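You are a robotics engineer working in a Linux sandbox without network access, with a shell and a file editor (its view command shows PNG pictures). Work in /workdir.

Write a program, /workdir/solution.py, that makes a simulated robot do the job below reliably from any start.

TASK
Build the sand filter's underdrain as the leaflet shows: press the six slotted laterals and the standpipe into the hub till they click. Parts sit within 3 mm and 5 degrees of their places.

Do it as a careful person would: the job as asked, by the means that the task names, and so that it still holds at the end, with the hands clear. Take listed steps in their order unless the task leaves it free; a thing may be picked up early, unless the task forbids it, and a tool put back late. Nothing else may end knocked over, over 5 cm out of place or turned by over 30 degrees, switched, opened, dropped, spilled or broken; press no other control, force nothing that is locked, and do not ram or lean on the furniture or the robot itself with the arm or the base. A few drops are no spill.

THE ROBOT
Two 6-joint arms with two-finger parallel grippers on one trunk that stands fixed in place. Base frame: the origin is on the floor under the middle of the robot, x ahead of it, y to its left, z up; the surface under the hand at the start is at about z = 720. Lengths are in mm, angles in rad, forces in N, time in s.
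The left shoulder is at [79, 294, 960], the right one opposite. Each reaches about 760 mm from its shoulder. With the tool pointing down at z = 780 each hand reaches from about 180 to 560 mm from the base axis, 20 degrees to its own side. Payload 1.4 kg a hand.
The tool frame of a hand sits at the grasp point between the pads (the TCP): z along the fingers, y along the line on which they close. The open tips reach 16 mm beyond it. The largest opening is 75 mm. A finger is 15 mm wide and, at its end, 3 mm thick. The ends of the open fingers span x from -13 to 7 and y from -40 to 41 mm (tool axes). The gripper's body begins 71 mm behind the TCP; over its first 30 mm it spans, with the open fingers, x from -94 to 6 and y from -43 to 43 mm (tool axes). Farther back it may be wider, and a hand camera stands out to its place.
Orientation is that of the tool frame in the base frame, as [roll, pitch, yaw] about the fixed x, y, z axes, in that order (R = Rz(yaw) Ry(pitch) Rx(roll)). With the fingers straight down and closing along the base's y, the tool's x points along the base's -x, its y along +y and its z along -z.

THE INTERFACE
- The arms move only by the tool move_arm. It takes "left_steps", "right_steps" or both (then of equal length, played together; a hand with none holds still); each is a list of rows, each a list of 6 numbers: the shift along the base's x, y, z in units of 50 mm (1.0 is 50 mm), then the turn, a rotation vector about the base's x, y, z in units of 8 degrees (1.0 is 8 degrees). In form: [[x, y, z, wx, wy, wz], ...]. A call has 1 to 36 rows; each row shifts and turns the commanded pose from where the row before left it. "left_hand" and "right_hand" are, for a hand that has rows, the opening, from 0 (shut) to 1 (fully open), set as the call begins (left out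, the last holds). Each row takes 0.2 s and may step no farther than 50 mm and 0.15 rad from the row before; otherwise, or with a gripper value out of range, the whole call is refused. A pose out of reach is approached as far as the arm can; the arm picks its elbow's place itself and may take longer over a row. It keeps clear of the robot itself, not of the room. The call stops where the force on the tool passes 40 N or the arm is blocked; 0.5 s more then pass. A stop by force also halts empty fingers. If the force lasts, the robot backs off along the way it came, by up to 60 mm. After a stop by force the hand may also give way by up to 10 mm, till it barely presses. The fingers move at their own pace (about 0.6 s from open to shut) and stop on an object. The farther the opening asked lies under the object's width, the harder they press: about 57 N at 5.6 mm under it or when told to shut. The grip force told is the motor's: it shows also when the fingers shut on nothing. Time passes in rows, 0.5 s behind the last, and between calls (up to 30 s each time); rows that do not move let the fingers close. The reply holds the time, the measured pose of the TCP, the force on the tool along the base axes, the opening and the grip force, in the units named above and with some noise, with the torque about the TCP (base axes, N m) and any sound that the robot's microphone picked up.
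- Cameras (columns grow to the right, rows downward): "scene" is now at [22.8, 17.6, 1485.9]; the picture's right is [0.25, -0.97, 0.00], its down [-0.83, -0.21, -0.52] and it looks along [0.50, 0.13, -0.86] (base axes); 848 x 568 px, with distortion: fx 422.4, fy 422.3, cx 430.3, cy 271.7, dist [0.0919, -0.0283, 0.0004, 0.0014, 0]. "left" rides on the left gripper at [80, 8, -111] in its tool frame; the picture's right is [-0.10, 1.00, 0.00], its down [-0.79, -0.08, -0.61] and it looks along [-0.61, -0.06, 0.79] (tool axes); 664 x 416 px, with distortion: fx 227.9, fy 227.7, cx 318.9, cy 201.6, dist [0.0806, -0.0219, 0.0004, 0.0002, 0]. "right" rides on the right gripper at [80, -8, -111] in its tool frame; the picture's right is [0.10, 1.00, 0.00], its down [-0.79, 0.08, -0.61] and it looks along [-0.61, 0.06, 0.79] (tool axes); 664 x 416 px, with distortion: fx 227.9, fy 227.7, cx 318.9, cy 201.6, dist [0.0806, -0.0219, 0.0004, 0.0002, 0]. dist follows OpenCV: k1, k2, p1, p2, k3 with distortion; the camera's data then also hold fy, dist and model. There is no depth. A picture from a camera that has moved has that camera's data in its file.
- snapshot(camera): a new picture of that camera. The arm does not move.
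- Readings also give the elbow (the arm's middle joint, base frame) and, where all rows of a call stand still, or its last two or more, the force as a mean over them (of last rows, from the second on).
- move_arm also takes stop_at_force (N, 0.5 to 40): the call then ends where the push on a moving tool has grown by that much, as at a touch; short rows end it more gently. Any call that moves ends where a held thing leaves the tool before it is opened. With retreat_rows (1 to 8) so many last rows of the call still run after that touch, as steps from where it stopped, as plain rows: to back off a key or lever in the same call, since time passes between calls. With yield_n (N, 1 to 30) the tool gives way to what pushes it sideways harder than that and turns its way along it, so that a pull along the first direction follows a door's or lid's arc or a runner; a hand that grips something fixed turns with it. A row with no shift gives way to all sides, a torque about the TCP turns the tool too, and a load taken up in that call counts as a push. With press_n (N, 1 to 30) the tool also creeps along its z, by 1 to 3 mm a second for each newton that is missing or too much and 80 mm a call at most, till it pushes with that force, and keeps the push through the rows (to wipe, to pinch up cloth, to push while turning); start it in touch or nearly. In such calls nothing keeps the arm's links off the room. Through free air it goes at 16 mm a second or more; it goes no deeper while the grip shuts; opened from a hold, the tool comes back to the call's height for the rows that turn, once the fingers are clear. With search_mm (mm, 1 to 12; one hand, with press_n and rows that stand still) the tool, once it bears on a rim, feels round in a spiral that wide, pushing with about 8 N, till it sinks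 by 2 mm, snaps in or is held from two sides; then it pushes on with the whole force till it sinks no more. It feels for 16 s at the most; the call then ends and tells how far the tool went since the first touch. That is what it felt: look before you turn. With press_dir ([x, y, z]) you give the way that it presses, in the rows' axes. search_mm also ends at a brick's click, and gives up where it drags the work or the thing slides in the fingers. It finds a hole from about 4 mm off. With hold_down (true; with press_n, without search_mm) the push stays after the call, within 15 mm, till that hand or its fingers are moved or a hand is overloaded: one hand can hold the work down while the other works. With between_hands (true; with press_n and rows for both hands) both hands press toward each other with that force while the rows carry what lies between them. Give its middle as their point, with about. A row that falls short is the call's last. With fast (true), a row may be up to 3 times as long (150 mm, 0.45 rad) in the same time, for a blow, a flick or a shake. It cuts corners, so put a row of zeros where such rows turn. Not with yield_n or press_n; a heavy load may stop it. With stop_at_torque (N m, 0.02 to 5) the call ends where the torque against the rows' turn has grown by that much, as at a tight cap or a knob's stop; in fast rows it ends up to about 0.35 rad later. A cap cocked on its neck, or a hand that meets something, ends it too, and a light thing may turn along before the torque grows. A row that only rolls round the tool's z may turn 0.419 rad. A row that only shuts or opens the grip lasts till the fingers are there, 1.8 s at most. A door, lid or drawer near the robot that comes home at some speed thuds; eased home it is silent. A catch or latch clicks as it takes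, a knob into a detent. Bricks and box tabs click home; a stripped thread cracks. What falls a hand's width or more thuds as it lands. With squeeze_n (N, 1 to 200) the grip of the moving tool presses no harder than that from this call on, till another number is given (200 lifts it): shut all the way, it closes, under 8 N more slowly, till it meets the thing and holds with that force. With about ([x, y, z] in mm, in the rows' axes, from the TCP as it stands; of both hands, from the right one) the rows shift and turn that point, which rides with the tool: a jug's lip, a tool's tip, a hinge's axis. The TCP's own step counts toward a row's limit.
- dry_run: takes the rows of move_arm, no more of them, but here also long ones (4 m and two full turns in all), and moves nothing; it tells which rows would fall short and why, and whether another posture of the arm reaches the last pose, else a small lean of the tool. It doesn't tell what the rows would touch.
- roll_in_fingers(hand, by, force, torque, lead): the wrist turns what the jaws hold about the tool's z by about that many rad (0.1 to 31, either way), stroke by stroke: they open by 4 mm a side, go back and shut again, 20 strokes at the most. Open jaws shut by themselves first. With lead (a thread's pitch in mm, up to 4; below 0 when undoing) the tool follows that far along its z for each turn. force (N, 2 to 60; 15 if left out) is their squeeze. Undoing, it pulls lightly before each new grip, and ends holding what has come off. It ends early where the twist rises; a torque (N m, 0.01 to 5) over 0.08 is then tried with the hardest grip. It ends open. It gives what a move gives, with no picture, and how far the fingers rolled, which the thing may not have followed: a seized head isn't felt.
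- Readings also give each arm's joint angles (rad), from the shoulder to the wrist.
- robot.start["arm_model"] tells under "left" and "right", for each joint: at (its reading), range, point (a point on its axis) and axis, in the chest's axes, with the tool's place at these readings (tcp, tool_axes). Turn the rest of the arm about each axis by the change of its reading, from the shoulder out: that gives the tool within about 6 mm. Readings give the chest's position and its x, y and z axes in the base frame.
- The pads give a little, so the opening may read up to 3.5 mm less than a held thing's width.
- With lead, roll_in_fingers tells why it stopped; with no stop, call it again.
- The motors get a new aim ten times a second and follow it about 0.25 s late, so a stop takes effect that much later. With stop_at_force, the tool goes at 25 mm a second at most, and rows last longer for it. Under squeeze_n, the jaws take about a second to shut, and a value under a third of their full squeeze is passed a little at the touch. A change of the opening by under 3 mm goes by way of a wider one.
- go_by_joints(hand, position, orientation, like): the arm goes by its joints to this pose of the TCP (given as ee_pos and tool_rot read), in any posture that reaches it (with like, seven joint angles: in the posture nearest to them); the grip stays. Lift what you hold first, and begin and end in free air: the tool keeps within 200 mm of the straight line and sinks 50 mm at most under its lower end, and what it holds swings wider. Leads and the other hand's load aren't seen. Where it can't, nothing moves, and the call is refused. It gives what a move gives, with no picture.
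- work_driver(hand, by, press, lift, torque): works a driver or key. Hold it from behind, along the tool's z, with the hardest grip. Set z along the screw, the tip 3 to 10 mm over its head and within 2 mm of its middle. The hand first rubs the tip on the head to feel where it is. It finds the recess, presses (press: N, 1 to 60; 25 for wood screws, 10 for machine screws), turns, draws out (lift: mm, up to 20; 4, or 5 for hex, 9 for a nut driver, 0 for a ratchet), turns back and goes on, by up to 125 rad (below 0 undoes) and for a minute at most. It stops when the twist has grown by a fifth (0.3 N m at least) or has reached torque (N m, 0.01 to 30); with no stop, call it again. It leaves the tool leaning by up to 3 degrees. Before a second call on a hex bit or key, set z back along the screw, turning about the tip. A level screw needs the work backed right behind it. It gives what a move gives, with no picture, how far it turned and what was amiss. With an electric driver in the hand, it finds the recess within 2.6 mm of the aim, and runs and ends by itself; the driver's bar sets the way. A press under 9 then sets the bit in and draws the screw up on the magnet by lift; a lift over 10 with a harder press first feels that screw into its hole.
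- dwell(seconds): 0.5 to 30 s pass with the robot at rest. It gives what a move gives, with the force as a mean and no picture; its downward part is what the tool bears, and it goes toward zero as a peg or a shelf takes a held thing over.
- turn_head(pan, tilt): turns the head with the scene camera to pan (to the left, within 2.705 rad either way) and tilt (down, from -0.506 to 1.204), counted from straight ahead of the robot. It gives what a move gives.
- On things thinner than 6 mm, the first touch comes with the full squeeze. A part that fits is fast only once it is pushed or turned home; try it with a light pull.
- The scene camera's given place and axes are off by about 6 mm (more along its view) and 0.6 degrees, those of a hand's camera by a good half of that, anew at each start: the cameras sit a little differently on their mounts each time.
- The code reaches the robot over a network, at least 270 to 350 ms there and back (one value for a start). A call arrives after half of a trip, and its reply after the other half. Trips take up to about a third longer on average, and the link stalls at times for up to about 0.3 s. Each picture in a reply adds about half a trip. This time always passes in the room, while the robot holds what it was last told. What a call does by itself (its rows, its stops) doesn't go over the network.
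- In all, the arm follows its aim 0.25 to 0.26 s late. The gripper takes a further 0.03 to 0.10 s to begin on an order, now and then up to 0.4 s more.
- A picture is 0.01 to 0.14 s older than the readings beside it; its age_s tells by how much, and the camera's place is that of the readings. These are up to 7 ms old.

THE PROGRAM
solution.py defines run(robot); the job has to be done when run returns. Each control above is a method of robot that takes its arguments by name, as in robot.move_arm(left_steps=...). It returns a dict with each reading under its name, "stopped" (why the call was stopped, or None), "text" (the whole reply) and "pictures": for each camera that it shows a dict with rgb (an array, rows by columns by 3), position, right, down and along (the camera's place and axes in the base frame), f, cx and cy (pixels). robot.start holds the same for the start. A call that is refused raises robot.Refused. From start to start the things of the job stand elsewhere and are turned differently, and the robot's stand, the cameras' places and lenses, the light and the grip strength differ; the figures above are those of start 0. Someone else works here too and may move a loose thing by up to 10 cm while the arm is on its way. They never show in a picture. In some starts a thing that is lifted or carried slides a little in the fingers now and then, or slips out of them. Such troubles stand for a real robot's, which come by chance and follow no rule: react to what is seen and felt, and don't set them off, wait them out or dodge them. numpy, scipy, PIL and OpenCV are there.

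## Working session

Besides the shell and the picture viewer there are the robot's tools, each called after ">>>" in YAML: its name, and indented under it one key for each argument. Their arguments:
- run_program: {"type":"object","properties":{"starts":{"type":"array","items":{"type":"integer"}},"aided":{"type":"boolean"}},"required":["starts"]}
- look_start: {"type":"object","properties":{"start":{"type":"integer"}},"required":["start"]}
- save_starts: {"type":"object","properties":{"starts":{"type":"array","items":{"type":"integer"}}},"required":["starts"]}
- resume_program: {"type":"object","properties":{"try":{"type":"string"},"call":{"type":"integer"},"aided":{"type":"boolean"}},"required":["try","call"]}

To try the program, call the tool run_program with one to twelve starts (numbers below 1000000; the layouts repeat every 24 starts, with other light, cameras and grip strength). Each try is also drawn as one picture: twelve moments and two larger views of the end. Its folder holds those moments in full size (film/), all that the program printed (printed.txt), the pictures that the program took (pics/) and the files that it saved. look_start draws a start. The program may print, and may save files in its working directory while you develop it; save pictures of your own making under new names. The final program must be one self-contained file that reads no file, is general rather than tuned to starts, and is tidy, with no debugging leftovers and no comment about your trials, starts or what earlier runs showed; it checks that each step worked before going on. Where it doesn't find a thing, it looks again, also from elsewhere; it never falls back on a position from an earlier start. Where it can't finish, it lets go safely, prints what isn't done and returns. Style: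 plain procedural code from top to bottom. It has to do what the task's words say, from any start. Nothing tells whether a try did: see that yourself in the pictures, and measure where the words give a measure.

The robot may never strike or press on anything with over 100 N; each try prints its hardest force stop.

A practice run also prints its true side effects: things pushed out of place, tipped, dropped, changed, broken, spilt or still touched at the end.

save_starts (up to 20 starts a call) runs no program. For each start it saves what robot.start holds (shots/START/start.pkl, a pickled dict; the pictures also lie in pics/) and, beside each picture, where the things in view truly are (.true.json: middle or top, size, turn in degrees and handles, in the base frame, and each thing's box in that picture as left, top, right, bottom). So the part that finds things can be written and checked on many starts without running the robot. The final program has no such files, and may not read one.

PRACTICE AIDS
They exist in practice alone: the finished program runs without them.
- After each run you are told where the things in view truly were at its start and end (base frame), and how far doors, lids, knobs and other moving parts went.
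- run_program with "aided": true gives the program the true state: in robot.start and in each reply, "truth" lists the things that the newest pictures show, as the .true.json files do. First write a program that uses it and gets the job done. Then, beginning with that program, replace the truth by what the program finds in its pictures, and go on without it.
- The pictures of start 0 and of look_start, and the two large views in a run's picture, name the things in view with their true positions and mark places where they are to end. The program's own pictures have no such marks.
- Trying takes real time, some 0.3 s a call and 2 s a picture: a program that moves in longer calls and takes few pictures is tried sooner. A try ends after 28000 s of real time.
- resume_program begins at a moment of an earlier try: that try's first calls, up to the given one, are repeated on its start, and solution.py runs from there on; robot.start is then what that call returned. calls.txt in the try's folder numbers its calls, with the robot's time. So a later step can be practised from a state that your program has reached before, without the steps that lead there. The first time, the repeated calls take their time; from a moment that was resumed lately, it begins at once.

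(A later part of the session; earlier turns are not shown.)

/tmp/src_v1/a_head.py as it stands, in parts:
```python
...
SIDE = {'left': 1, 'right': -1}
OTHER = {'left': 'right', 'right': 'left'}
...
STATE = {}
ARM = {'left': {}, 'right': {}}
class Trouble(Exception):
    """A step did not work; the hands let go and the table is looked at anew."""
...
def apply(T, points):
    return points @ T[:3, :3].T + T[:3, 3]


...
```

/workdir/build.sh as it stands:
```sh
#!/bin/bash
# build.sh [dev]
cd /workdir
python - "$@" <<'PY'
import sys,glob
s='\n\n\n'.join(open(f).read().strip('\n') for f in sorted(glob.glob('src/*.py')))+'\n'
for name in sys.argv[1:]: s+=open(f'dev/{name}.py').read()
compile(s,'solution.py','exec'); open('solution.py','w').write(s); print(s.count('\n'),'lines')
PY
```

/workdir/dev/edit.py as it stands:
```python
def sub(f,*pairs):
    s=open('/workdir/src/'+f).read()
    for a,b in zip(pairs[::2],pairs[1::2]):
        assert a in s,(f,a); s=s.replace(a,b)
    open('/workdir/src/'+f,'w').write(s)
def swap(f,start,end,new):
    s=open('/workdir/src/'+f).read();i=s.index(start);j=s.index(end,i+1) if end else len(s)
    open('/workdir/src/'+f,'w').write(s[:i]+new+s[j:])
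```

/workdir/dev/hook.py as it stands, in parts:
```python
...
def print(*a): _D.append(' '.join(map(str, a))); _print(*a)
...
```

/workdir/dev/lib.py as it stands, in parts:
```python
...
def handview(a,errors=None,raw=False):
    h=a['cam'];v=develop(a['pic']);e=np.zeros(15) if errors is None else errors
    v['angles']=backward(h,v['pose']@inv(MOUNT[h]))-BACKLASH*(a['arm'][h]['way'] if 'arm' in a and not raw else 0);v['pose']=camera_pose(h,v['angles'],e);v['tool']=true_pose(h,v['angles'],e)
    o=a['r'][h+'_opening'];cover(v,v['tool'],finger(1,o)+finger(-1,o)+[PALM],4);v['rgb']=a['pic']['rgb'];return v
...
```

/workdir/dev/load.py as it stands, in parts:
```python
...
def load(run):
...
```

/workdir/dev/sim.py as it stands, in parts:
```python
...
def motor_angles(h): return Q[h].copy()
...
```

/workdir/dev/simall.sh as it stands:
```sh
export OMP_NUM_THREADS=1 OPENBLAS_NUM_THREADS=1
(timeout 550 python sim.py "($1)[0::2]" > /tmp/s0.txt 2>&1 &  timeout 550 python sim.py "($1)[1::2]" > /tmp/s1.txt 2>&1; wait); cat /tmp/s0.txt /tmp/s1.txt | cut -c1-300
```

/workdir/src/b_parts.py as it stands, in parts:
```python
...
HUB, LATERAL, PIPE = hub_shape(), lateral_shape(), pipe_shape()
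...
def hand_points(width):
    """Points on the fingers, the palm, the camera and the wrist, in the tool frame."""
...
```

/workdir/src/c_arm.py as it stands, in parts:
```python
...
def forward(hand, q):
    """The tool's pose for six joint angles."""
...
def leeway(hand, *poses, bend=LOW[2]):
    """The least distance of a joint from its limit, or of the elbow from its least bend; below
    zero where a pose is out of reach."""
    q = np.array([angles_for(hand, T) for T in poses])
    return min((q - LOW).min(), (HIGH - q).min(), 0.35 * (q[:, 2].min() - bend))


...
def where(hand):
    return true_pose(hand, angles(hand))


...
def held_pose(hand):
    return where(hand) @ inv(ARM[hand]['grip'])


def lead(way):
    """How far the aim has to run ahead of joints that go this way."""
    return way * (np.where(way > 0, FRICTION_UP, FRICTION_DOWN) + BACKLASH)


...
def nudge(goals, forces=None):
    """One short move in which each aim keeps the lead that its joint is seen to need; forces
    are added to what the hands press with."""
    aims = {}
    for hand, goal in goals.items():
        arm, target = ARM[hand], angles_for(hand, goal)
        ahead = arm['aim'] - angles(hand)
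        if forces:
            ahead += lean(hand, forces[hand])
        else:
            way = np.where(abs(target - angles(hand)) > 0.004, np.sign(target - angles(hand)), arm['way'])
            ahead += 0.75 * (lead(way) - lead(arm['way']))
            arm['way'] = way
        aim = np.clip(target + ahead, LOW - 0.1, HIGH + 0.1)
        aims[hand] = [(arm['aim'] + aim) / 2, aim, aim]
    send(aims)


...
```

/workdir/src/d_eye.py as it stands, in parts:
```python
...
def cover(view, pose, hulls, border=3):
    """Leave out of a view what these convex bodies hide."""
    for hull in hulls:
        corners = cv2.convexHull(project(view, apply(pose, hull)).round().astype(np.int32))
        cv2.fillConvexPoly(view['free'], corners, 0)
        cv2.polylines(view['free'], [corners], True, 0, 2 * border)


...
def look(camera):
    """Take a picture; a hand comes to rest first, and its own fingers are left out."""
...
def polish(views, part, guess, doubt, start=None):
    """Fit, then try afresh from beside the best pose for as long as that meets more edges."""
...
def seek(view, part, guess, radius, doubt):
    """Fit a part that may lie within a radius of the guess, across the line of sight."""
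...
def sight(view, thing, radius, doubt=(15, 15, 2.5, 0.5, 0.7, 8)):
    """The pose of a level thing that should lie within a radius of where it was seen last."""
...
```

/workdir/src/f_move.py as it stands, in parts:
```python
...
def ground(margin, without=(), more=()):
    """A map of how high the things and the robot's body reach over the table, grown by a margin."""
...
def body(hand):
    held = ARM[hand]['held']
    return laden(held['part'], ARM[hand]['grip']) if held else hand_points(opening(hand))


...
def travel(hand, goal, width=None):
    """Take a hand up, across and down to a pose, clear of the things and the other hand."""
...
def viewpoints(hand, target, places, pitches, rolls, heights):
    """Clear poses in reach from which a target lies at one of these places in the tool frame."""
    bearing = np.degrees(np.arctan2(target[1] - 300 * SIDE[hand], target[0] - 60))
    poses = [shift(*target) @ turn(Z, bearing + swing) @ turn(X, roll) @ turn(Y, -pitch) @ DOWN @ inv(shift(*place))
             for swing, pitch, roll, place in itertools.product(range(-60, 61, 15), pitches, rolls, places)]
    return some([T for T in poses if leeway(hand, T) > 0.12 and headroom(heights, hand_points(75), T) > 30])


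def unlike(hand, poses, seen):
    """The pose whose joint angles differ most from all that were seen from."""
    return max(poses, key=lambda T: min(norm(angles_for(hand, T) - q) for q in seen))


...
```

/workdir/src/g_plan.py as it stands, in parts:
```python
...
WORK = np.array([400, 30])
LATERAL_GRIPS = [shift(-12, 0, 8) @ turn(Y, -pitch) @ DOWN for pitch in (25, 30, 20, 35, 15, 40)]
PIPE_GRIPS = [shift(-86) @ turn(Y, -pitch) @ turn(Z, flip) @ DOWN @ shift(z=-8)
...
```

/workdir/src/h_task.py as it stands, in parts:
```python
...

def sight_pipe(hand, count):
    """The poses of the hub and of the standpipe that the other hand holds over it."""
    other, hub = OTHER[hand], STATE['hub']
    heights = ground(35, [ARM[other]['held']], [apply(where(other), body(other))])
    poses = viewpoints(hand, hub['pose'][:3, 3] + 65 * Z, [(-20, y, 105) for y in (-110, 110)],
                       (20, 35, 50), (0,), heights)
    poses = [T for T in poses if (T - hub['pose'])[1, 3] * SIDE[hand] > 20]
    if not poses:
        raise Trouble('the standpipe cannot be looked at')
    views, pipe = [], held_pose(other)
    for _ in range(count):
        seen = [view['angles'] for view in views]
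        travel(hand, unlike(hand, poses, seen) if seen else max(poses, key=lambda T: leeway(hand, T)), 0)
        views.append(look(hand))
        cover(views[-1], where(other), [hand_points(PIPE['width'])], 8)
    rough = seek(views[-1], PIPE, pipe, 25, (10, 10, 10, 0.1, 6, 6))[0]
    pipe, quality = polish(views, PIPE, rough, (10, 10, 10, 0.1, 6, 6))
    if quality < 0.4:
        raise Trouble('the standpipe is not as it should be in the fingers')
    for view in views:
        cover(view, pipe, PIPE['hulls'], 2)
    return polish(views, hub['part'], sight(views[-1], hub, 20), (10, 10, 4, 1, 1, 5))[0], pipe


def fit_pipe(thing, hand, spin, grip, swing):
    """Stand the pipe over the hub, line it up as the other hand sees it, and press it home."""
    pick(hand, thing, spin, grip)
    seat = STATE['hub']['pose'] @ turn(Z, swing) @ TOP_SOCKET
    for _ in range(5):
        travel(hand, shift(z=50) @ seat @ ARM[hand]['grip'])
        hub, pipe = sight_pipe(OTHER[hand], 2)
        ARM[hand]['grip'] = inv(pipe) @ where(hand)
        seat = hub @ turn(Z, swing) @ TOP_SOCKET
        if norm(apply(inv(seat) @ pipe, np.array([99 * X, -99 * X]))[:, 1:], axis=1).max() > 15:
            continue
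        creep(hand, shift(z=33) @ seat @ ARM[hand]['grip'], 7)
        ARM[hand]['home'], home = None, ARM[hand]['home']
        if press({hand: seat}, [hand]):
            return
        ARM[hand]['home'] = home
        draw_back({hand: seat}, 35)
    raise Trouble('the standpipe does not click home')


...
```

View /tmp/a.png

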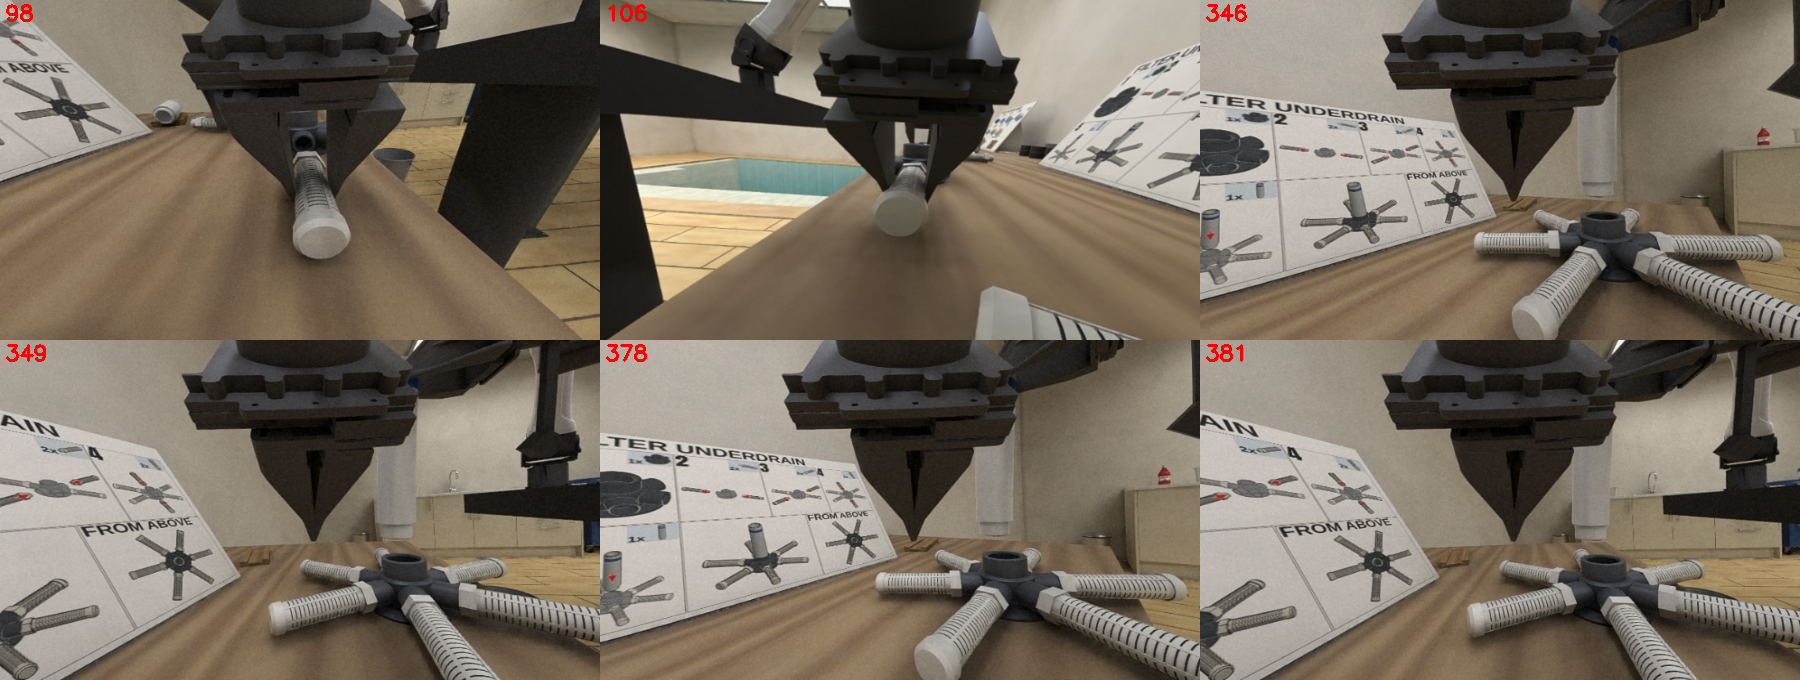

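```bash
cd /workdir/dev; cat > a11.py <<'E'
exec(open('lib.py').read())
np.set_printoptions(precision=1,suppress=True,linewidth=200)
import collections
R=collections.defaultdict(list)
for d in sorted(glob.glob('../runs/01[5679]*')):
  L=pickle.load(open(d+'/log.pkl','rb'));looks={a['n']:a for a in L['looks']}
  for f in L['fits']:
    a=looks.get(f[0])
    if f[1]=='lateral' and a and a['cam']!='scene' and a['r'][a['cam']+'_opening']<30:
        g=a['arm'][a['cam']]['grip'];R[round(np.degrees(np.arcsin(g[0,2]))/5)*5].append(round(float(f[4]),2))
    if f[1]=='standpipe' and f[3][2,3]>850:
        T=a['truth'];T=T['things'] if isinstance(T,dict) else T
        tp=[t for t in T if t['name']=='standpipe'][0];th=[t for t in T if t['name']=='filter hub'][0]
        hb=[g for g in L['fits'] if g[0]==f[0] and g[1]=='hub']
        print(d[-10:],f[0],round(f[4],2),'err',f[3][:3,3]-tp['centre'],'hub',(hb[-1][3][:3,3]+29*Z-th['centre']) if hb else None,'tilt',round(np.degrees(np.arccos(-f[3][2,0])),1),tp['tilt'],'camz',[int(p[2,3]-720) for p in f[6]])
for k in sorted(R): print(k,len(R[k]),sorted(R[k])[:6])
E
python a11.py
```

```text
015_start0 291 0.63 err [-12.9   0.8  -0.1] hub [-12.6  -0.4  -2. ] tilt 1.7 2 camz [127, 187]
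016_start2 346 0.72 err [-0.2  7.4 -0.4] hub [-0.4  7.9 -0.1] tilt 3.2 3 camz [126, 128]
016_start6 405 0.52 err [ 4.1 -2.   0.7] hub [ 3.9 -3.6  0.3] tilt 3.7 3 camz [124, 127]
017_start5 329 0.63 err [ 0.8  1.7 -0. ] hub [ 0.9 -2.1 -1.3] tilt 3.5 3 camz [124, 184]
017_start7 284 0.53 err [-1.7  4.4  0.7] hub [-0.6  2.6 -0.6] tilt 3.9 3 camz [127, 189]
017_start7 291 0.54 err [-1.9  4.6 -1.1] hub [-0.9  3.3 -0.4] tilt 1.6 1 camz [127, 132]
019_start1 305 0.69 err [-3.2 -3.6 -3.6] hub [-3.9 -5.5 -3.3] tilt 4.6 4 camz [122, 127]
19_start17 341 0.58 err [-5.7  6.9 -1.3] hub [-7.3  5.4 -1.4] tilt 2.2 2 camz [129, 132]
19_start19 296 0.68 err [ -0.4 -11.8   0. ] hub [  1.1 -10.3   0.2] tilt 1.8 2 camz [127, 130]
019_start3 316 0.58 err [-3.6  8.2 -0.9] hub [-4.7  6.6 -0.5] tilt 4.2 2 camz [122, 186]
019_start4 349 0.36 err [ 3.8 16.5  1.8] hub None tilt 3.7 3 camz [127, 130]
019_start4 381 0.61 err [-4.2 -8.6 -0.2] hub [-3.  -5.3 -0.5] tilt 3.5 4 camz [126, 130]
15 6 [0.64, 0.69, 0.7, 0.71, 0.72, 0.76]
20 2 [0.65, 0.77]
25 77 [0.66, 0.67, 0.67, 0.68, 0.68, 0.68]
35 2 [0.74, 0.76]
40 2 [0.56, 0.69]
```

```bash
cd /workdir/dev; cat > /tmp/e.py <<'E'
exec(open('edit.py').read())
sub('g_plan.py',"(25, 30, 20, 35, 15, 40)","(25, 30, 20, 15, 35)")
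swap('h_task.py',"def sight_pipe","def fit_pipe",'''def sight_pipe(hand):
    """The poses of the hub and of the standpipe that the other hand holds over it."""
    other, hub, doubt = OTHER[hand], STATE['hub'], (10, 10, 10, 0.1, 6, 6)
    heights = ground(35, [ARM[other]['held']], [apply(where(other), body(other))])
    poses = viewpoints(hand, hub['pose'][:3, 3] + 65 * Z, [(-20, y, 105) for y in (-110, 110)],
                       (20, 35, 50), (0,), heights)
    poses = [T for T in poses if (T - hub['pose'])[1, 3] * SIDE[hand] > 20]
    views, guesses = [], [held_pose(other)]
    for _ in poses[:4]:
        seen = [view['angles'] for view in views]
        travel(hand, unlike(hand, poses, seen) if seen else max(poses, key=lambda T: leeway(hand, T)), 0)
        views.append(look(hand))
        cover(views[-1], where(other), [hand_points(PIPE['width'])], 8)
        guesses.append(seek(views[-1], PIPE, guesses[0], 25, doubt)[0])
        pipe, quality = max((polish(views, PIPE, guess, doubt) for guess in guesses), key=lambda t: t[1])
        if seen and quality > 0.45:
            break
    else:
        raise Trouble('the standpipe does not show as it should over the hub')
    for view in views:
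        cover(view, pipe, PIPE['hulls'], 2)
    return polish(views, hub['part'], sight(views[-1], hub, 20), (10, 10, 4, 1, 1, 5))[0], pipe


''')
sub('h_task.py',"sight_pipe(OTHER[hand], 2)","sight_pipe(OTHER[hand])")
E
python /tmp/e.py
cat > a12.py <<'E'
exec(open('lib.py').read())
np.set_printoptions(precision=1,suppress=True,linewidth=200)
L=pickle.load(open('../runs/019_start4/log.pkl','rb'));looks={a['n']:a for a in L['looks']}
for ns in ((346,349),(378,381)):
    views=[];doubt=(10,10,10,.1,6,6)
    for n in ns:
        a=looks[n]
        for h in ARM: ARM[h].update(a['arm'][h])
        STATE['reply']=a['r'];v=handview(a,a['arm']['left']['errors']);cover(v,where('right'),[hand_points(39)],8);views.append(v)
    g=[held_pose('right')];t0=time.time();g+=[seek(v,PIPE,g[0],25,doubt)[0] for v in views]
    T=a['truth'];T=T['things'] if isinstance(T,dict) else T;tp=[t for t in T if t['name']=='standpipe'][0]
    for x in g: p,q=polish(views,PIPE,x,doubt);print(x[:3,3]-tp['centre'],p[:3,3]-tp['centre'],round(q,2))
    print(time.time()-t0)
E
python a12.py;  bash simall.sh "[4,6,9,17,14,10]" | cut -c1-200
```

```text
[-11.   -5.4  -3.1] [-4.1 -6.8  0.7] 0.62
[-7.2  8.   2.4] [-4.1 -6.6  0.7] 0.61
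[ 4.  17.6  3.1] [ 3.9 16.6  1.8] 0.35
1.7233636379241943
[-13.6  -5.3  -3.7] [-4.4 -9.1 -0.6] 0.58
[-8.2  9.1  2.4] [-4.7 -5.9  0.8] 0.56
[-0.9  3.   1.4] [-4.2 -8.6 -0.2] 0.61
2.014655113220215
4  8 1683 call207 hub>460,100 calr91 pair1.5 hub>460,40 pair1.5 hub>460,40 pair1.5 r,-65,g2,210 PIPE2.1 [OK]
9  8 1643 call198 hub>460,140 calr75 pair1.0 hub>420,60 pair1.7 hub>400,40 pair1.8 r,0,g6,80 PIPE1.5 [OK]
14  5 1644 call158 hub>440,40 calr138 pair1.6 hub>440,40 pair1.6 hub>440,40 pair1.6 r,-40,g0,210 PIPE2.0 [OK]
6  6 1639 call132 hub>480,40 calr118 pair1.4 hub>480,40 pair1.4 hub>480,40 pair1.5 r,-55,g2,50 PIPE2.0 [OK]
17  7 1814 call121 hub>420,40 calr140 pair1.7 hub>400,100 pair1.7 lat>420,-210 hub>360,60 pair2.0 r,0,g6,150 PIPE1.4 [OK]
10  5 1642 call122 hub>460,80 calr104 pair1.4 hub>440,40 pair1.6 hub>440,40 pair1.6 r,-5,g6,320 PIPE1.2 [OK]
```

```bash
cd /workdir/dev; grep -B26 -A12 "back_out" ../runs/019_start1/printed.txt | grep -v "sight\|creep\|pick\|opening" | cut -c1-150; grep -B20 -A10 "back_out" ../runs/019_start17/printed.txt | grep -v "sight\|creep\|pick\|opening" | cut -c1-150
```

```text
[ 89   237]   line_up left q0.70 [ 0.2 -0.4 -0.   0.  -0.6  0.4] bore [-4.5 -1. ]
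[ 96   251]   line_up right q0.71 [-0.9  0.6 -0.8  0.  -0.   0. ] bore [ 2.8 -1. ]
[ 96   251] press l [-25.9   0.7   1.1   0.3   0.1  -0.3] F[-3.9 -3.5  0.4] r [-26.7   1.5  -0.7   0.5  -0.2  -0.3] F[ 0.2 -0.5  1. ]
[ 97   252]      l [-24.9   0.4  -0.1  -0.1   0.2   0.3] F[-3.9 -4.2  1.6] r [-24.5   0.9  -1.2   0.1   0.1   0.1] F[-0.4 -0.9  2. ]
[ 98   254]      l [-18.6   0.2  -0.5  -0.2   0.2   0. ] F[-4.  -4.1  1.9] r [-19.4   2.4  -1.4   0.4   0.2   0.2] F[ 0.1 -0.   0.5]
[ 99   255]      l [-17.7   1.4   0.    0.1  -0.    0. ] F[-3.4 -3.   1.8] r [-16.4   0.5  -1.2   0.1   0.2  -0.1] F[-0.6 -0.1  0.4]
[100   257]      l [-13.2  -0.6  -0.1   0.2   0.1  -0.1] F[-5.7 -4.5  2. ] r [-14.4   0.7  -1.6   0.2   0.4  -0.3] F[-1.5 -0.2  2.1]
[101   258]      l [-7.3 -0.  -0.   0.3 -0.2 -0.1] F[-5.7 -4.3  1.5] r [-11.   -0.6  -0.5  -0.2   0.2  -0.2] F[-2.5 -0.3  1. ]
[102   258]    heard snap
[102   260]      l [-5.2  1.8  1.6  0.3 -0.2  0.2] F[-8.4 -5.1  1.9] r [-9.7 -1.2 -0.  -0.3  0.  -0.2] F[-4.9  2.2  2.1]
[103   261]      l [-4.6  2.9  2.1  0.4 -0.2  0.2] F[-9.9 -4.8  2.4] r [-7.7 -1.   0.4  0.1  0.  -0.7] F[-8.3  1.5  4. ]
[104   262]      l [-4.7  2.   1.5  0.1 -0.   0.2] F[-12.1  -4.8   2.2] r [-5.7 -0.8  0.6  0.1  0.1 -0.5] F[-10.6   2.1   5.1]
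[105   264]   pressed False 1 depth 15.0
[106   266]   draw_back 14 -> 24.7
[108   269]   draw_back 30 -> 31.1
[112   274]   back_out ['right'] q0.68
[120   287]   line_up right q0.70 [ 0.  -0.   0.   0.  -0.3 -0.1] bore [ 4.8 -0.8]
[120   287] press l [ 2.  -0.4 -0.5 -0.  -0.2 -0.2] F[-3.3 -2.9  1.2] r [-28.1   0.4  -1.9   0.1   0.1  -0.2] F[-0.4 -5.  -2.3]
[121   288]      l [ 1.6  0.3 -0.5  0.  -0.1 -0.1] F[ 0.2  0.5 -2.7] r [-24.6   1.5  -2.1   0.4   0.2  -0.3] F[-0.1 -3.6 -1.7]
[122   290]      l [ 2.1 -0.3 -0.6 -0.1 -0.2 -0. ] F[ 2.4  5.4 -0.9] r [-17.9  -1.4   1.7  -0.2   0.1   0.1] F[-0.5 -0.5 -2.8]
[123   291]      l [ 1.6 -0.2 -0.6  0.1 -0.2 -0.1] F[3.4 5.3 0. ] r [-17.1  -1.8   1.3  -0.3   0.1  -0.1] F[-0.5 -5.4 -2.2]
[124   293]      l [ 1.   0.1 -0.4  0.2 -0.4 -0. ] F[ 3.5  4.3 -2.2] r [-12.3   0.1   0.7  -0.1   0.2   0.1] F[-0.8 -4.7 -2.6]
[125   294]      l [ 1.6 -1.7 -0.4 -0.1 -0.5 -0.2] F[ 1.   2.9 -3.4] r [-6.4  1.2  0.9 -0.1  0.1  0.5] F[-1.3 -1.9 -2.4]
[126   296]      l [ 2.1 -2.4  0.6 -0.2 -0.5 -0.3] F[-0.8  0.1 -2.5] r [-1.5  2.   1.1  0.3  0.   0. ] F[-1.9 -2.6 -3. ]
[127   296]    heard snap
[127   297]      l [ 1.2 -2.8  0.6 -0.4 -0.3 -0.2] F[-3.9  0.8 -2.7] r [ 0.8  2.2  1.3  0.4 -0.1 -0.2] F[-4.5 -2.7 -1.9]
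[128   298]   pressed True 1 depth -0.5
[176   457]   line_up left q0.71 [ 5.3  1.   1.9  0.  -0.9 -0.1] bore [-1.5  0.2]
[183   471]   line_up right q0.76 [ 0.4  0.4 -0.3  0.  -0.2 -0.3] bore [2.5 0. ]
[183   471] press l [-27.8  -0.1  -0.8   0.1   0.2   0.2] F[-0.7  4.4 -2.8] r [-26.8   1.2   0.    0.1   0.2   0.2] F[-4.5  4.7  0.8]
[184   472]      l [-24.7  -0.3  -0.4  -0.    0.2   0.3] F[-1.2  4.1 -2.3] r [-26.8   1.3  -1.    0.2   0.4  -0. ] F[-5.1  4.   1.7]
[185   474]      l [-19.9  -1.3  -0.4  -0.1   0.2  -0.2] F[-0.8  0.8 -2.1] r [-19.    0.7  -0.3   0.1  -0.   -0. ] F[-4.2  3.7  2.2]
[186   475]      l [-17.3   0.   -0.3   0.2   0.1  -0.2] F[-1.   3.7 -3.4] r [-15.9  -1.4   0.8  -0.2  -0.2  -0.2] F[-5.5  2.5  1.7]
[187   477]      l [-13.2   9.3   4.6   1.3   0.2   0.2] F[-1.7 -0.7 -2.2] r [-11.6   0.9  -0.7  -0.2  -0.1  -0.1] F[-5.1  3.1  1.2]
[188   478]      l [-9.2  8.9  4.7  1.2  0.1  0.3] F[-3.8  1.9 -1.7] r [-8.4 -1.3  0.5 -0.2  0.   0. ] F[-6.2  4.2  0.9]
[189   478]    heard snap
[189   480]      l [-8.5  7.1  3.3  1.2  0.1  0.5] F[-3.9  5.4 -0.7] r [-7.2 -1.8  0.4  0.2  0.3 -0.1] F[-9.8  3.7  1.8]
[190   481]      l [-7.4  5.   1.6  0.9  0.3  0.6] F[-8.1  6.3  0.2] r [-5.4 -2.5  1.6 -0.   0.1 -0.1] F[-10.5   2.6   3. ]
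[191   483]      l [-6.8  4.2  1.3  0.8  0.5  0.5] F[-9.7  4.6 -0.8] r [-5.6 -2.   0.4 -0.1  0.4 -0.1] F[-11.    1.1   3.1]
[192   484]      l [-6.3  3.7  1.   0.7  0.6  0.4] F[-11.9   3.7  -0.5] r [-4.4 -2.7  1.  -0.2  0.3 -0.4] F[-14.2   1.1   2.9]
[193   486]   pressed False 1 depth 15.6
[194   488]   draw_back 14 -> 23.5
[196   492]   draw_back 30 -> 30.3
[199   495]   back_out ['left'] q0.70
[206   506]   line_up left q0.72 [ 0.1  0.  -0.1  0.  -0.  -0.1] bore [-2.8  0.2]
[206   506] press l [-27.2  -0.6   0.2  -0.2  -0.2   0.2] F[-1.1  4.4 -3.2] r [ 0. -0. -0.  0. -0.  0.] F[-4.9  3.7  1.6]
[207   508]      l [-22.8   0.9   1.    0.2  -0.2   0. ] F[-0.9  3.7 -2.4] r [ 0.8  0.6 -0.4  0.  -0.   0.1] F[-5.1  3.4  1.5]
[208   509]      l [-18.    2.1   1.8   0.4  -0.2   0.1] F[-1.6  4.  -2.1] r [ 0.6 -0.5  0.6 -0.1 -0.1  0. ] F[-5.3  4.4  2.2]
[209   511]      l [-16.1   0.7   0.4   0.5  -0.2  -0.2] F[ 0.3  5.3 -1.6] r [ 0.3 -0.3 -0.4  0.  -0.   0. ] F[-3.6  3.5  1.9]
[210   512]      l [-13.    0.3   0.6   0.1   0.3   0.2] F[-1.6 -1.8 -2.7] r [-0.1  0.1 -0.6  0.1  0.1 -0. ] F[-3.9  2.1  1.1]
[211   514]      l [-12.6   0.1   0.4   0.    0.4   0.3] F[-2.9 -1.5 -4. ] r [ 0.6 -0.5 -0.1 -0.  -0.   0. ] F[-3.4  0.8  0.9]
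[212   515]      l [-12.6   1.    1.3   0.1   0.8   0.2] F[-5.5 -3.4 -2. ] r [ 2.5 -1.2  1.7 -0.3 -0.3  0.1] F[-4.4  1.3  0.6]
[213   515]    heard snap
```

```bash
cd /workdir/dev; cat a1.py; cat > a13.py <<'E'
exec(open('lib.py').read())
np.set_printoptions(precision=0,suppress=True,linewidth=200)
L=pickle.load(open(f'../runs/{sys.argv[1]}/log.pkl','rb'));h=sys.argv[2];last=None
for n in range(int(sys.argv[3]),int(sys.argv[4])):
    name,kw,r,arm=L['calls'][n-1];STATE['reply']=r;q=motor_angles(h);aim=arm[h]['aim']
    if last is not None: print(n,'dq',(q-last[0])*1e3,'daim',(aim-last[1])*1e3,'aim-q',(aim-q)*1e3,'way',arm[h]['way'])
    last=q,aim
print(q.round(2)*100)
E
python a13.py 019_start17 left 179 191
```

```text
exec(open('lib.py').read())
L=pickle.load(open(f'../runs/{sys.argv[1]}/log.pkl','rb'))
np.set_printoptions(precision=1,suppress=True,linewidth=200)
def ma(r,h):
    j,s=r[h+'_joint angles'],-SIDE[h]; return np.array([s*j[0],j[1],j[3],j[4],s*(j[5]-np.pi/2),s*j[6]])
a,b=map(int,sys.argv[2:4]);last={}
for n,(name,kw,r,arm) in enumerate(L['calls'],1):
    if 'left_ee_pos' not in r: continue
    for h in ARM:
        q=ma(r,h);aim=arm[h]['aim']
        if a<=n<=b and h+'_steps' in kw:
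            print(n,h[0],len(kw[h+'_steps']),'aim-q',((aim-q)*1e3).round().astype(int),'dq',((q-last[h][0])*1e3).round().astype(int),'daim',((aim-last[h][1])*1e3).round().astype(int),'way',arm[h]['way'].astype(int),'F',r[h+'_wrist_force'],r.get('heard') or '')
        last[h]=q,aimTraceback (most recent call last):
  File "/workdir/dev/a13.py", line 5, in <module>
    name,kw,r,arm=L['calls'][n-1];STATE['reply']=r;q=motor_angles(h);aim=arm[h]['aim']
                                                     ~~~~~~~~~~~~^^^
  File "c_arm.py", line 64, in motor_angles
KeyError: 'left_joint angles'
```

```bash
cd /workdir/dev; python a1.py 019_start17 180 191 | grep " l " | cut -c1-170
```

```text
184 l 3 aim-q [ -4 -30   3 -11 -10  -4] dq [ -8  -1   0   0   0 -11] daim [-11   0  -4   2   3  -8] way [-1 -1  1 -1 -1 -1] F [4.2, 0.6, -2.3] 
185 l 3 aim-q [ -4 -29   0 -12  -7  -8] dq [-12   0   0   0   0  -3] daim [-13   1  -4  -1   3  -7] way [-1 -1  1 -1 -1 -1] F [0.9, 0.7, -2.1] 
186 l 3 aim-q [ -7 -27  -4  -7  -5 -14] dq [-6  0  0 -7  1 -7] daim [ -8   2  -4  -2   3 -12] way [-1 -1  1 -1 -1 -1] F [3.8, 0.5, -3.4] 
187 l 3 aim-q [ -9 -26 -11  -6   0 -13] dq [-10   0 -25   1  -3 -16] daim [-12   2 -32   2   2 -16] way [-1 -1 -1 -1 -1 -1] F [-0.5, 1.8, -2.2] 
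188 l 3 aim-q [-16 -24   8  -7  26  -8] dq [ -9   0   0  -1   2 -12] daim [-16   2  19  -2  28  -6] way [-1 -1 -1 -1 -1 -1] F [2.4, 3.5, -1.7] 
189 l 3 aim-q [-31 -20  16  -2  52  -6] dq [-2 -2 11 -9  0 -5] daim [-16   2  19  -4  26  -4] way [-1 -1 -1 -1 -1 -1] F [5.9, 3.1, -0.7] snap
190 l 3 aim-q [-43 -16  16   7  82   0] dq [-5  0  7 -4 -4 -7] daim [-17   4   7   5  26  -1] way [-1 -1 -1 -1 -1 -1] F [7.4, 7.1, 0.2] 
191 l 3 aim-q [-55 -11  16  12 115   4] dq [-3  0  0  2 -3 -2] daim [-16   4   0   8  30   2] way [-1 -1 -1 -1 -1 -1] F [5.9, 9.0, -0.8] 
```

```bash
cd /workdir/dev; cat > a14.py <<'E'
exec(open('lib.py').read())
import matplotlib; matplotlib.use('Agg'); import matplotlib.pyplot as plt
def ma(r,h):
    j,s=r[h+'_joint angles'],-SIDE[h]; return np.array([s*j[0],j[1],j[3],j[4],s*(j[5]-np.pi/2),s*j[6]])
D=[]
for ri,d in enumerate(sorted(glob.glob('../runs/01[5679]*'))):
  L=pickle.load(open(d+'/log.pkl','rb'));last={}
  for n,(name,kw,r,arm) in enumerate(L['calls'],1):
    if 'left_ee_pos' not in r: continue
    for h in ARM:
        q=ma(r,h);aim=arm[h]['aim']
        if h in last and len(kw.get(h+'_steps',[]))==3 and (h+'_hand') not in kw and len([k for k in kw if 'steps' in k])==1 and forward(h,q)[2,3]<800 or h in last and len(kw.get(h+'_steps',[]))>8 and (h+'_hand') not in kw:
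            D.append(dict(run=ri,h=h,n=n,q0=last[h][0],a0=last[h][1],q=q,aim=aim,rows=len(kw[h+'_steps']),way=arm[h]['way']))
        last[h]=q,aim
pickle.dump(D,open('/tmp/nud.pkl','wb'))
N=[d for d in D if d['rows']==3];print(len(N))
fig,ax=plt.subplots(2,3,figsize=(16,9))
for j,a in enumerate(ax.ravel()):
    x=np.array([(d['aim']-d['q0'])[j] for d in N])*1e3;y=np.array([(d['q']-d['q0'])[j] for d in N])*1e3;c=[d['q'][2] for d in N]
    a.scatter(x,y,c=c,s=6,cmap='jet');a.set_xlim(-70,70);a.set_ylim(-50,50);a.grid();a.set_title(f'joint {j}')
plt.tight_layout();plt.savefig('/tmp/a.png',dpi=90)
E
python a14.py
```

```text
Traceback (most recent call last):
  File "/workdir/dev/a14.py", line 2, in <module>
    import matplotlib; matplotlib.use('Agg'); import matplotlib.pyplot as plt
    ^^^^^^^^^^^^^^^^^
ModuleNotFoundError: No module named 'matplotlib'
```

View /tmp/a.png

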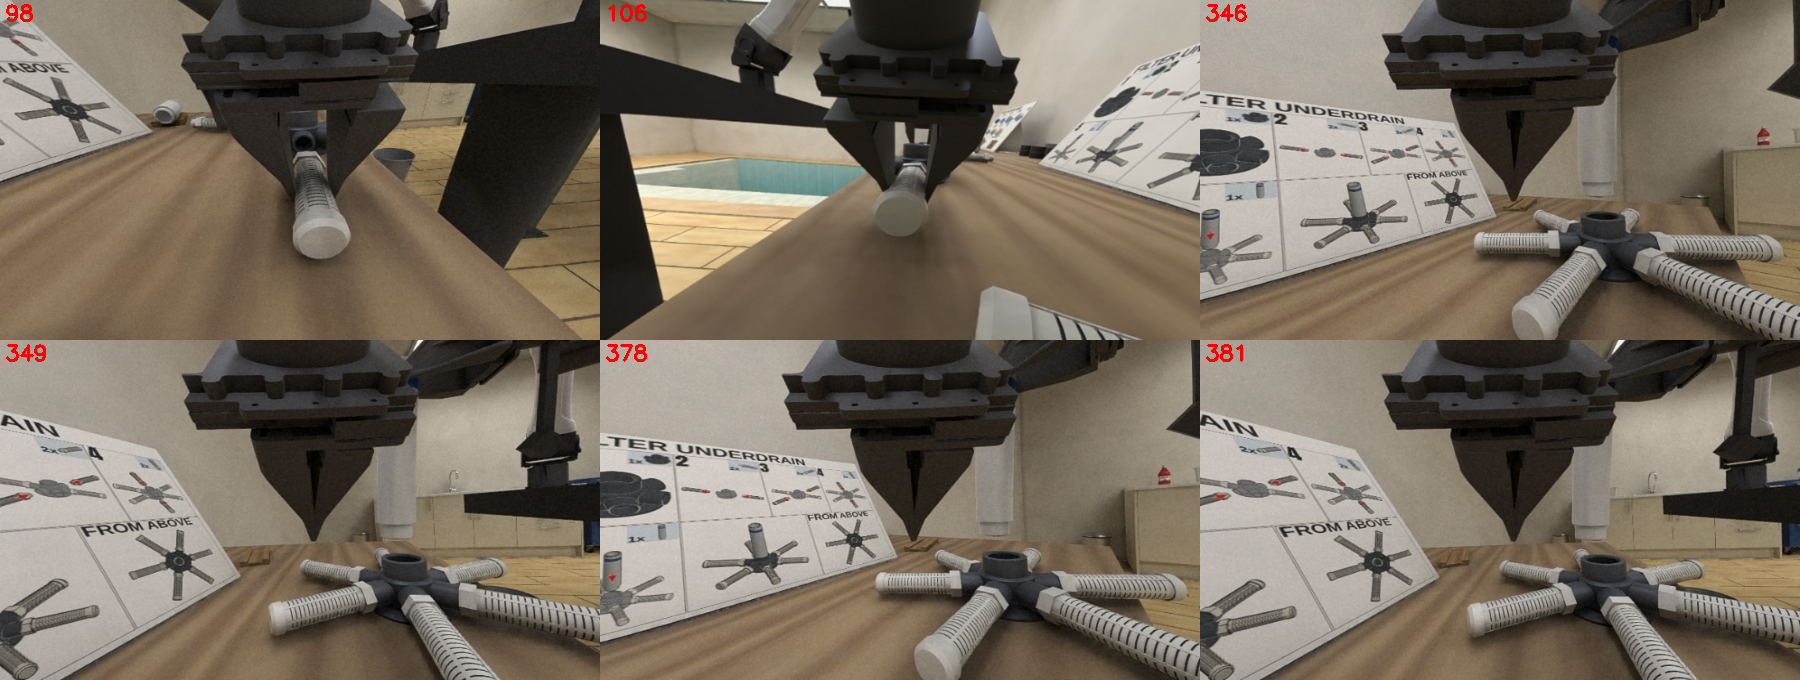

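```bash
cd /workdir/dev; sed -i '/matplotlib/d; /^fig,ax/,$d' a14.py; cat >> a14.py <<'E'
np.set_printoptions(precision=0,suppress=True,linewidth=200)
for j in range(6):
    for s in (1,-1):
        M=[d for d in N if (d['q']-d['q0'])[j]*s>.003];e=np.array([(d['aim']-d['q'])[j] for d in M])*1e3
        A=np.array([[1,(d['q'][1]-.5),(d['q'][2]-1.7)] for d in M]);c=np.linalg.lstsq(A,e,rcond=None)[0]
        key=np.array([d['run']*2+(d['h']=='left') for d in M]);res=e-A@c;per=np.array([res[key==k].mean() for k in set(key) if (key==k).sum()>3])
        St=np.array([(d['aim']-d['q'])[j] for d in N if abs((d['q']-d['q0'])[j])<.001])*1e3
        print(j,s,len(M),'final',np.percentile(e,[5,25,50,75,95]),'fit',c,'res %.1f per-arm %.1f'%(res.std(),per.std()),'stuck',np.percentile(St,[90,98] if s>0 else [10,2]))
E
python a14.py
```

```text
1140
0 1 351 final [ 2.  5.  7.  9. 12.] fit [5. 6. 3.] res 3.0 per-arm 2.2 stuck [ 7. 11.]
0 -1 357 final [-11.  -9.  -7.  -5.  -1.] fit [-6. -1. -0.] res 3.1 per-arm 2.0 stuck [ -8. -10.]
1 1 878 final [11. 17. 21. 25. 33.] fit [21.  1. -6.] res 6.2 per-arm 3.2 stuck [24. 47.]
1 -1 49 final [-57. -50. -35. -30. -16.] fit [-43.  47.  40.] res 16.3 per-arm 2.0 stuck [-31. -38.]
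2 1 185 final [-3.  6. 12. 17. 40.] fit [10. 11. -1.] res 13.1 per-arm 9.3 stuck [24. 43.]
2 -1 621 final [-31. -22. -17. -13.  -6.] fit [-23.  18.  12.] res 8.2 per-arm 4.6 stuck [-21. -25.]
3 1 100 final [ 0.  7. 12. 17. 25.] fit [12. -2. -2.] res 9.1 per-arm 5.6 stuck [13. 20.]
3 -1 871 final [-45. -22. -16. -12.  -5.] fit [-39.  84.  41.] res 15.3 per-arm 7.7 stuck [-19. -24.]
4 1 180 final [ 6. 10. 12. 15. 19.] fit [13. -0. -1.] res 4.0 per-arm 2.2 stuck [14. 19.]
4 -1 143 final [-19. -14. -12. -10.  -6.] fit [-10.  -9.  -1.] res 4.0 per-arm 2.0 stuck [-15. -18.]
5 1 363 final [ 7. 10. 13. 15. 19.] fit [10.  9.  5.] res 3.8 per-arm 2.4 stuck [14. 17.]
5 -1 372 final [-20. -16. -14. -11.  -8.] fit [-16.   8.   3.] res 3.8 per-arm 2.8 stuck [-15. -18.]
```

```bash
cd /workdir/dev; cat > /tmp/e.py <<'E'
exec(open('edit.py').read())
sub('c_arm.py',"""            ahead += 0.75 * (lead(way) - lead(arm['way']))
""","""            most = 0.75 * (lead(way) - lead(arm['way']))
            ahead += np.clip(0.7 * lead(way) - ahead, np.minimum(most, 0), np.maximum(most, 0))
""")
E
python /tmp/e.py; cd ..; ./build.sh hook
```

```text
1329 lines
```

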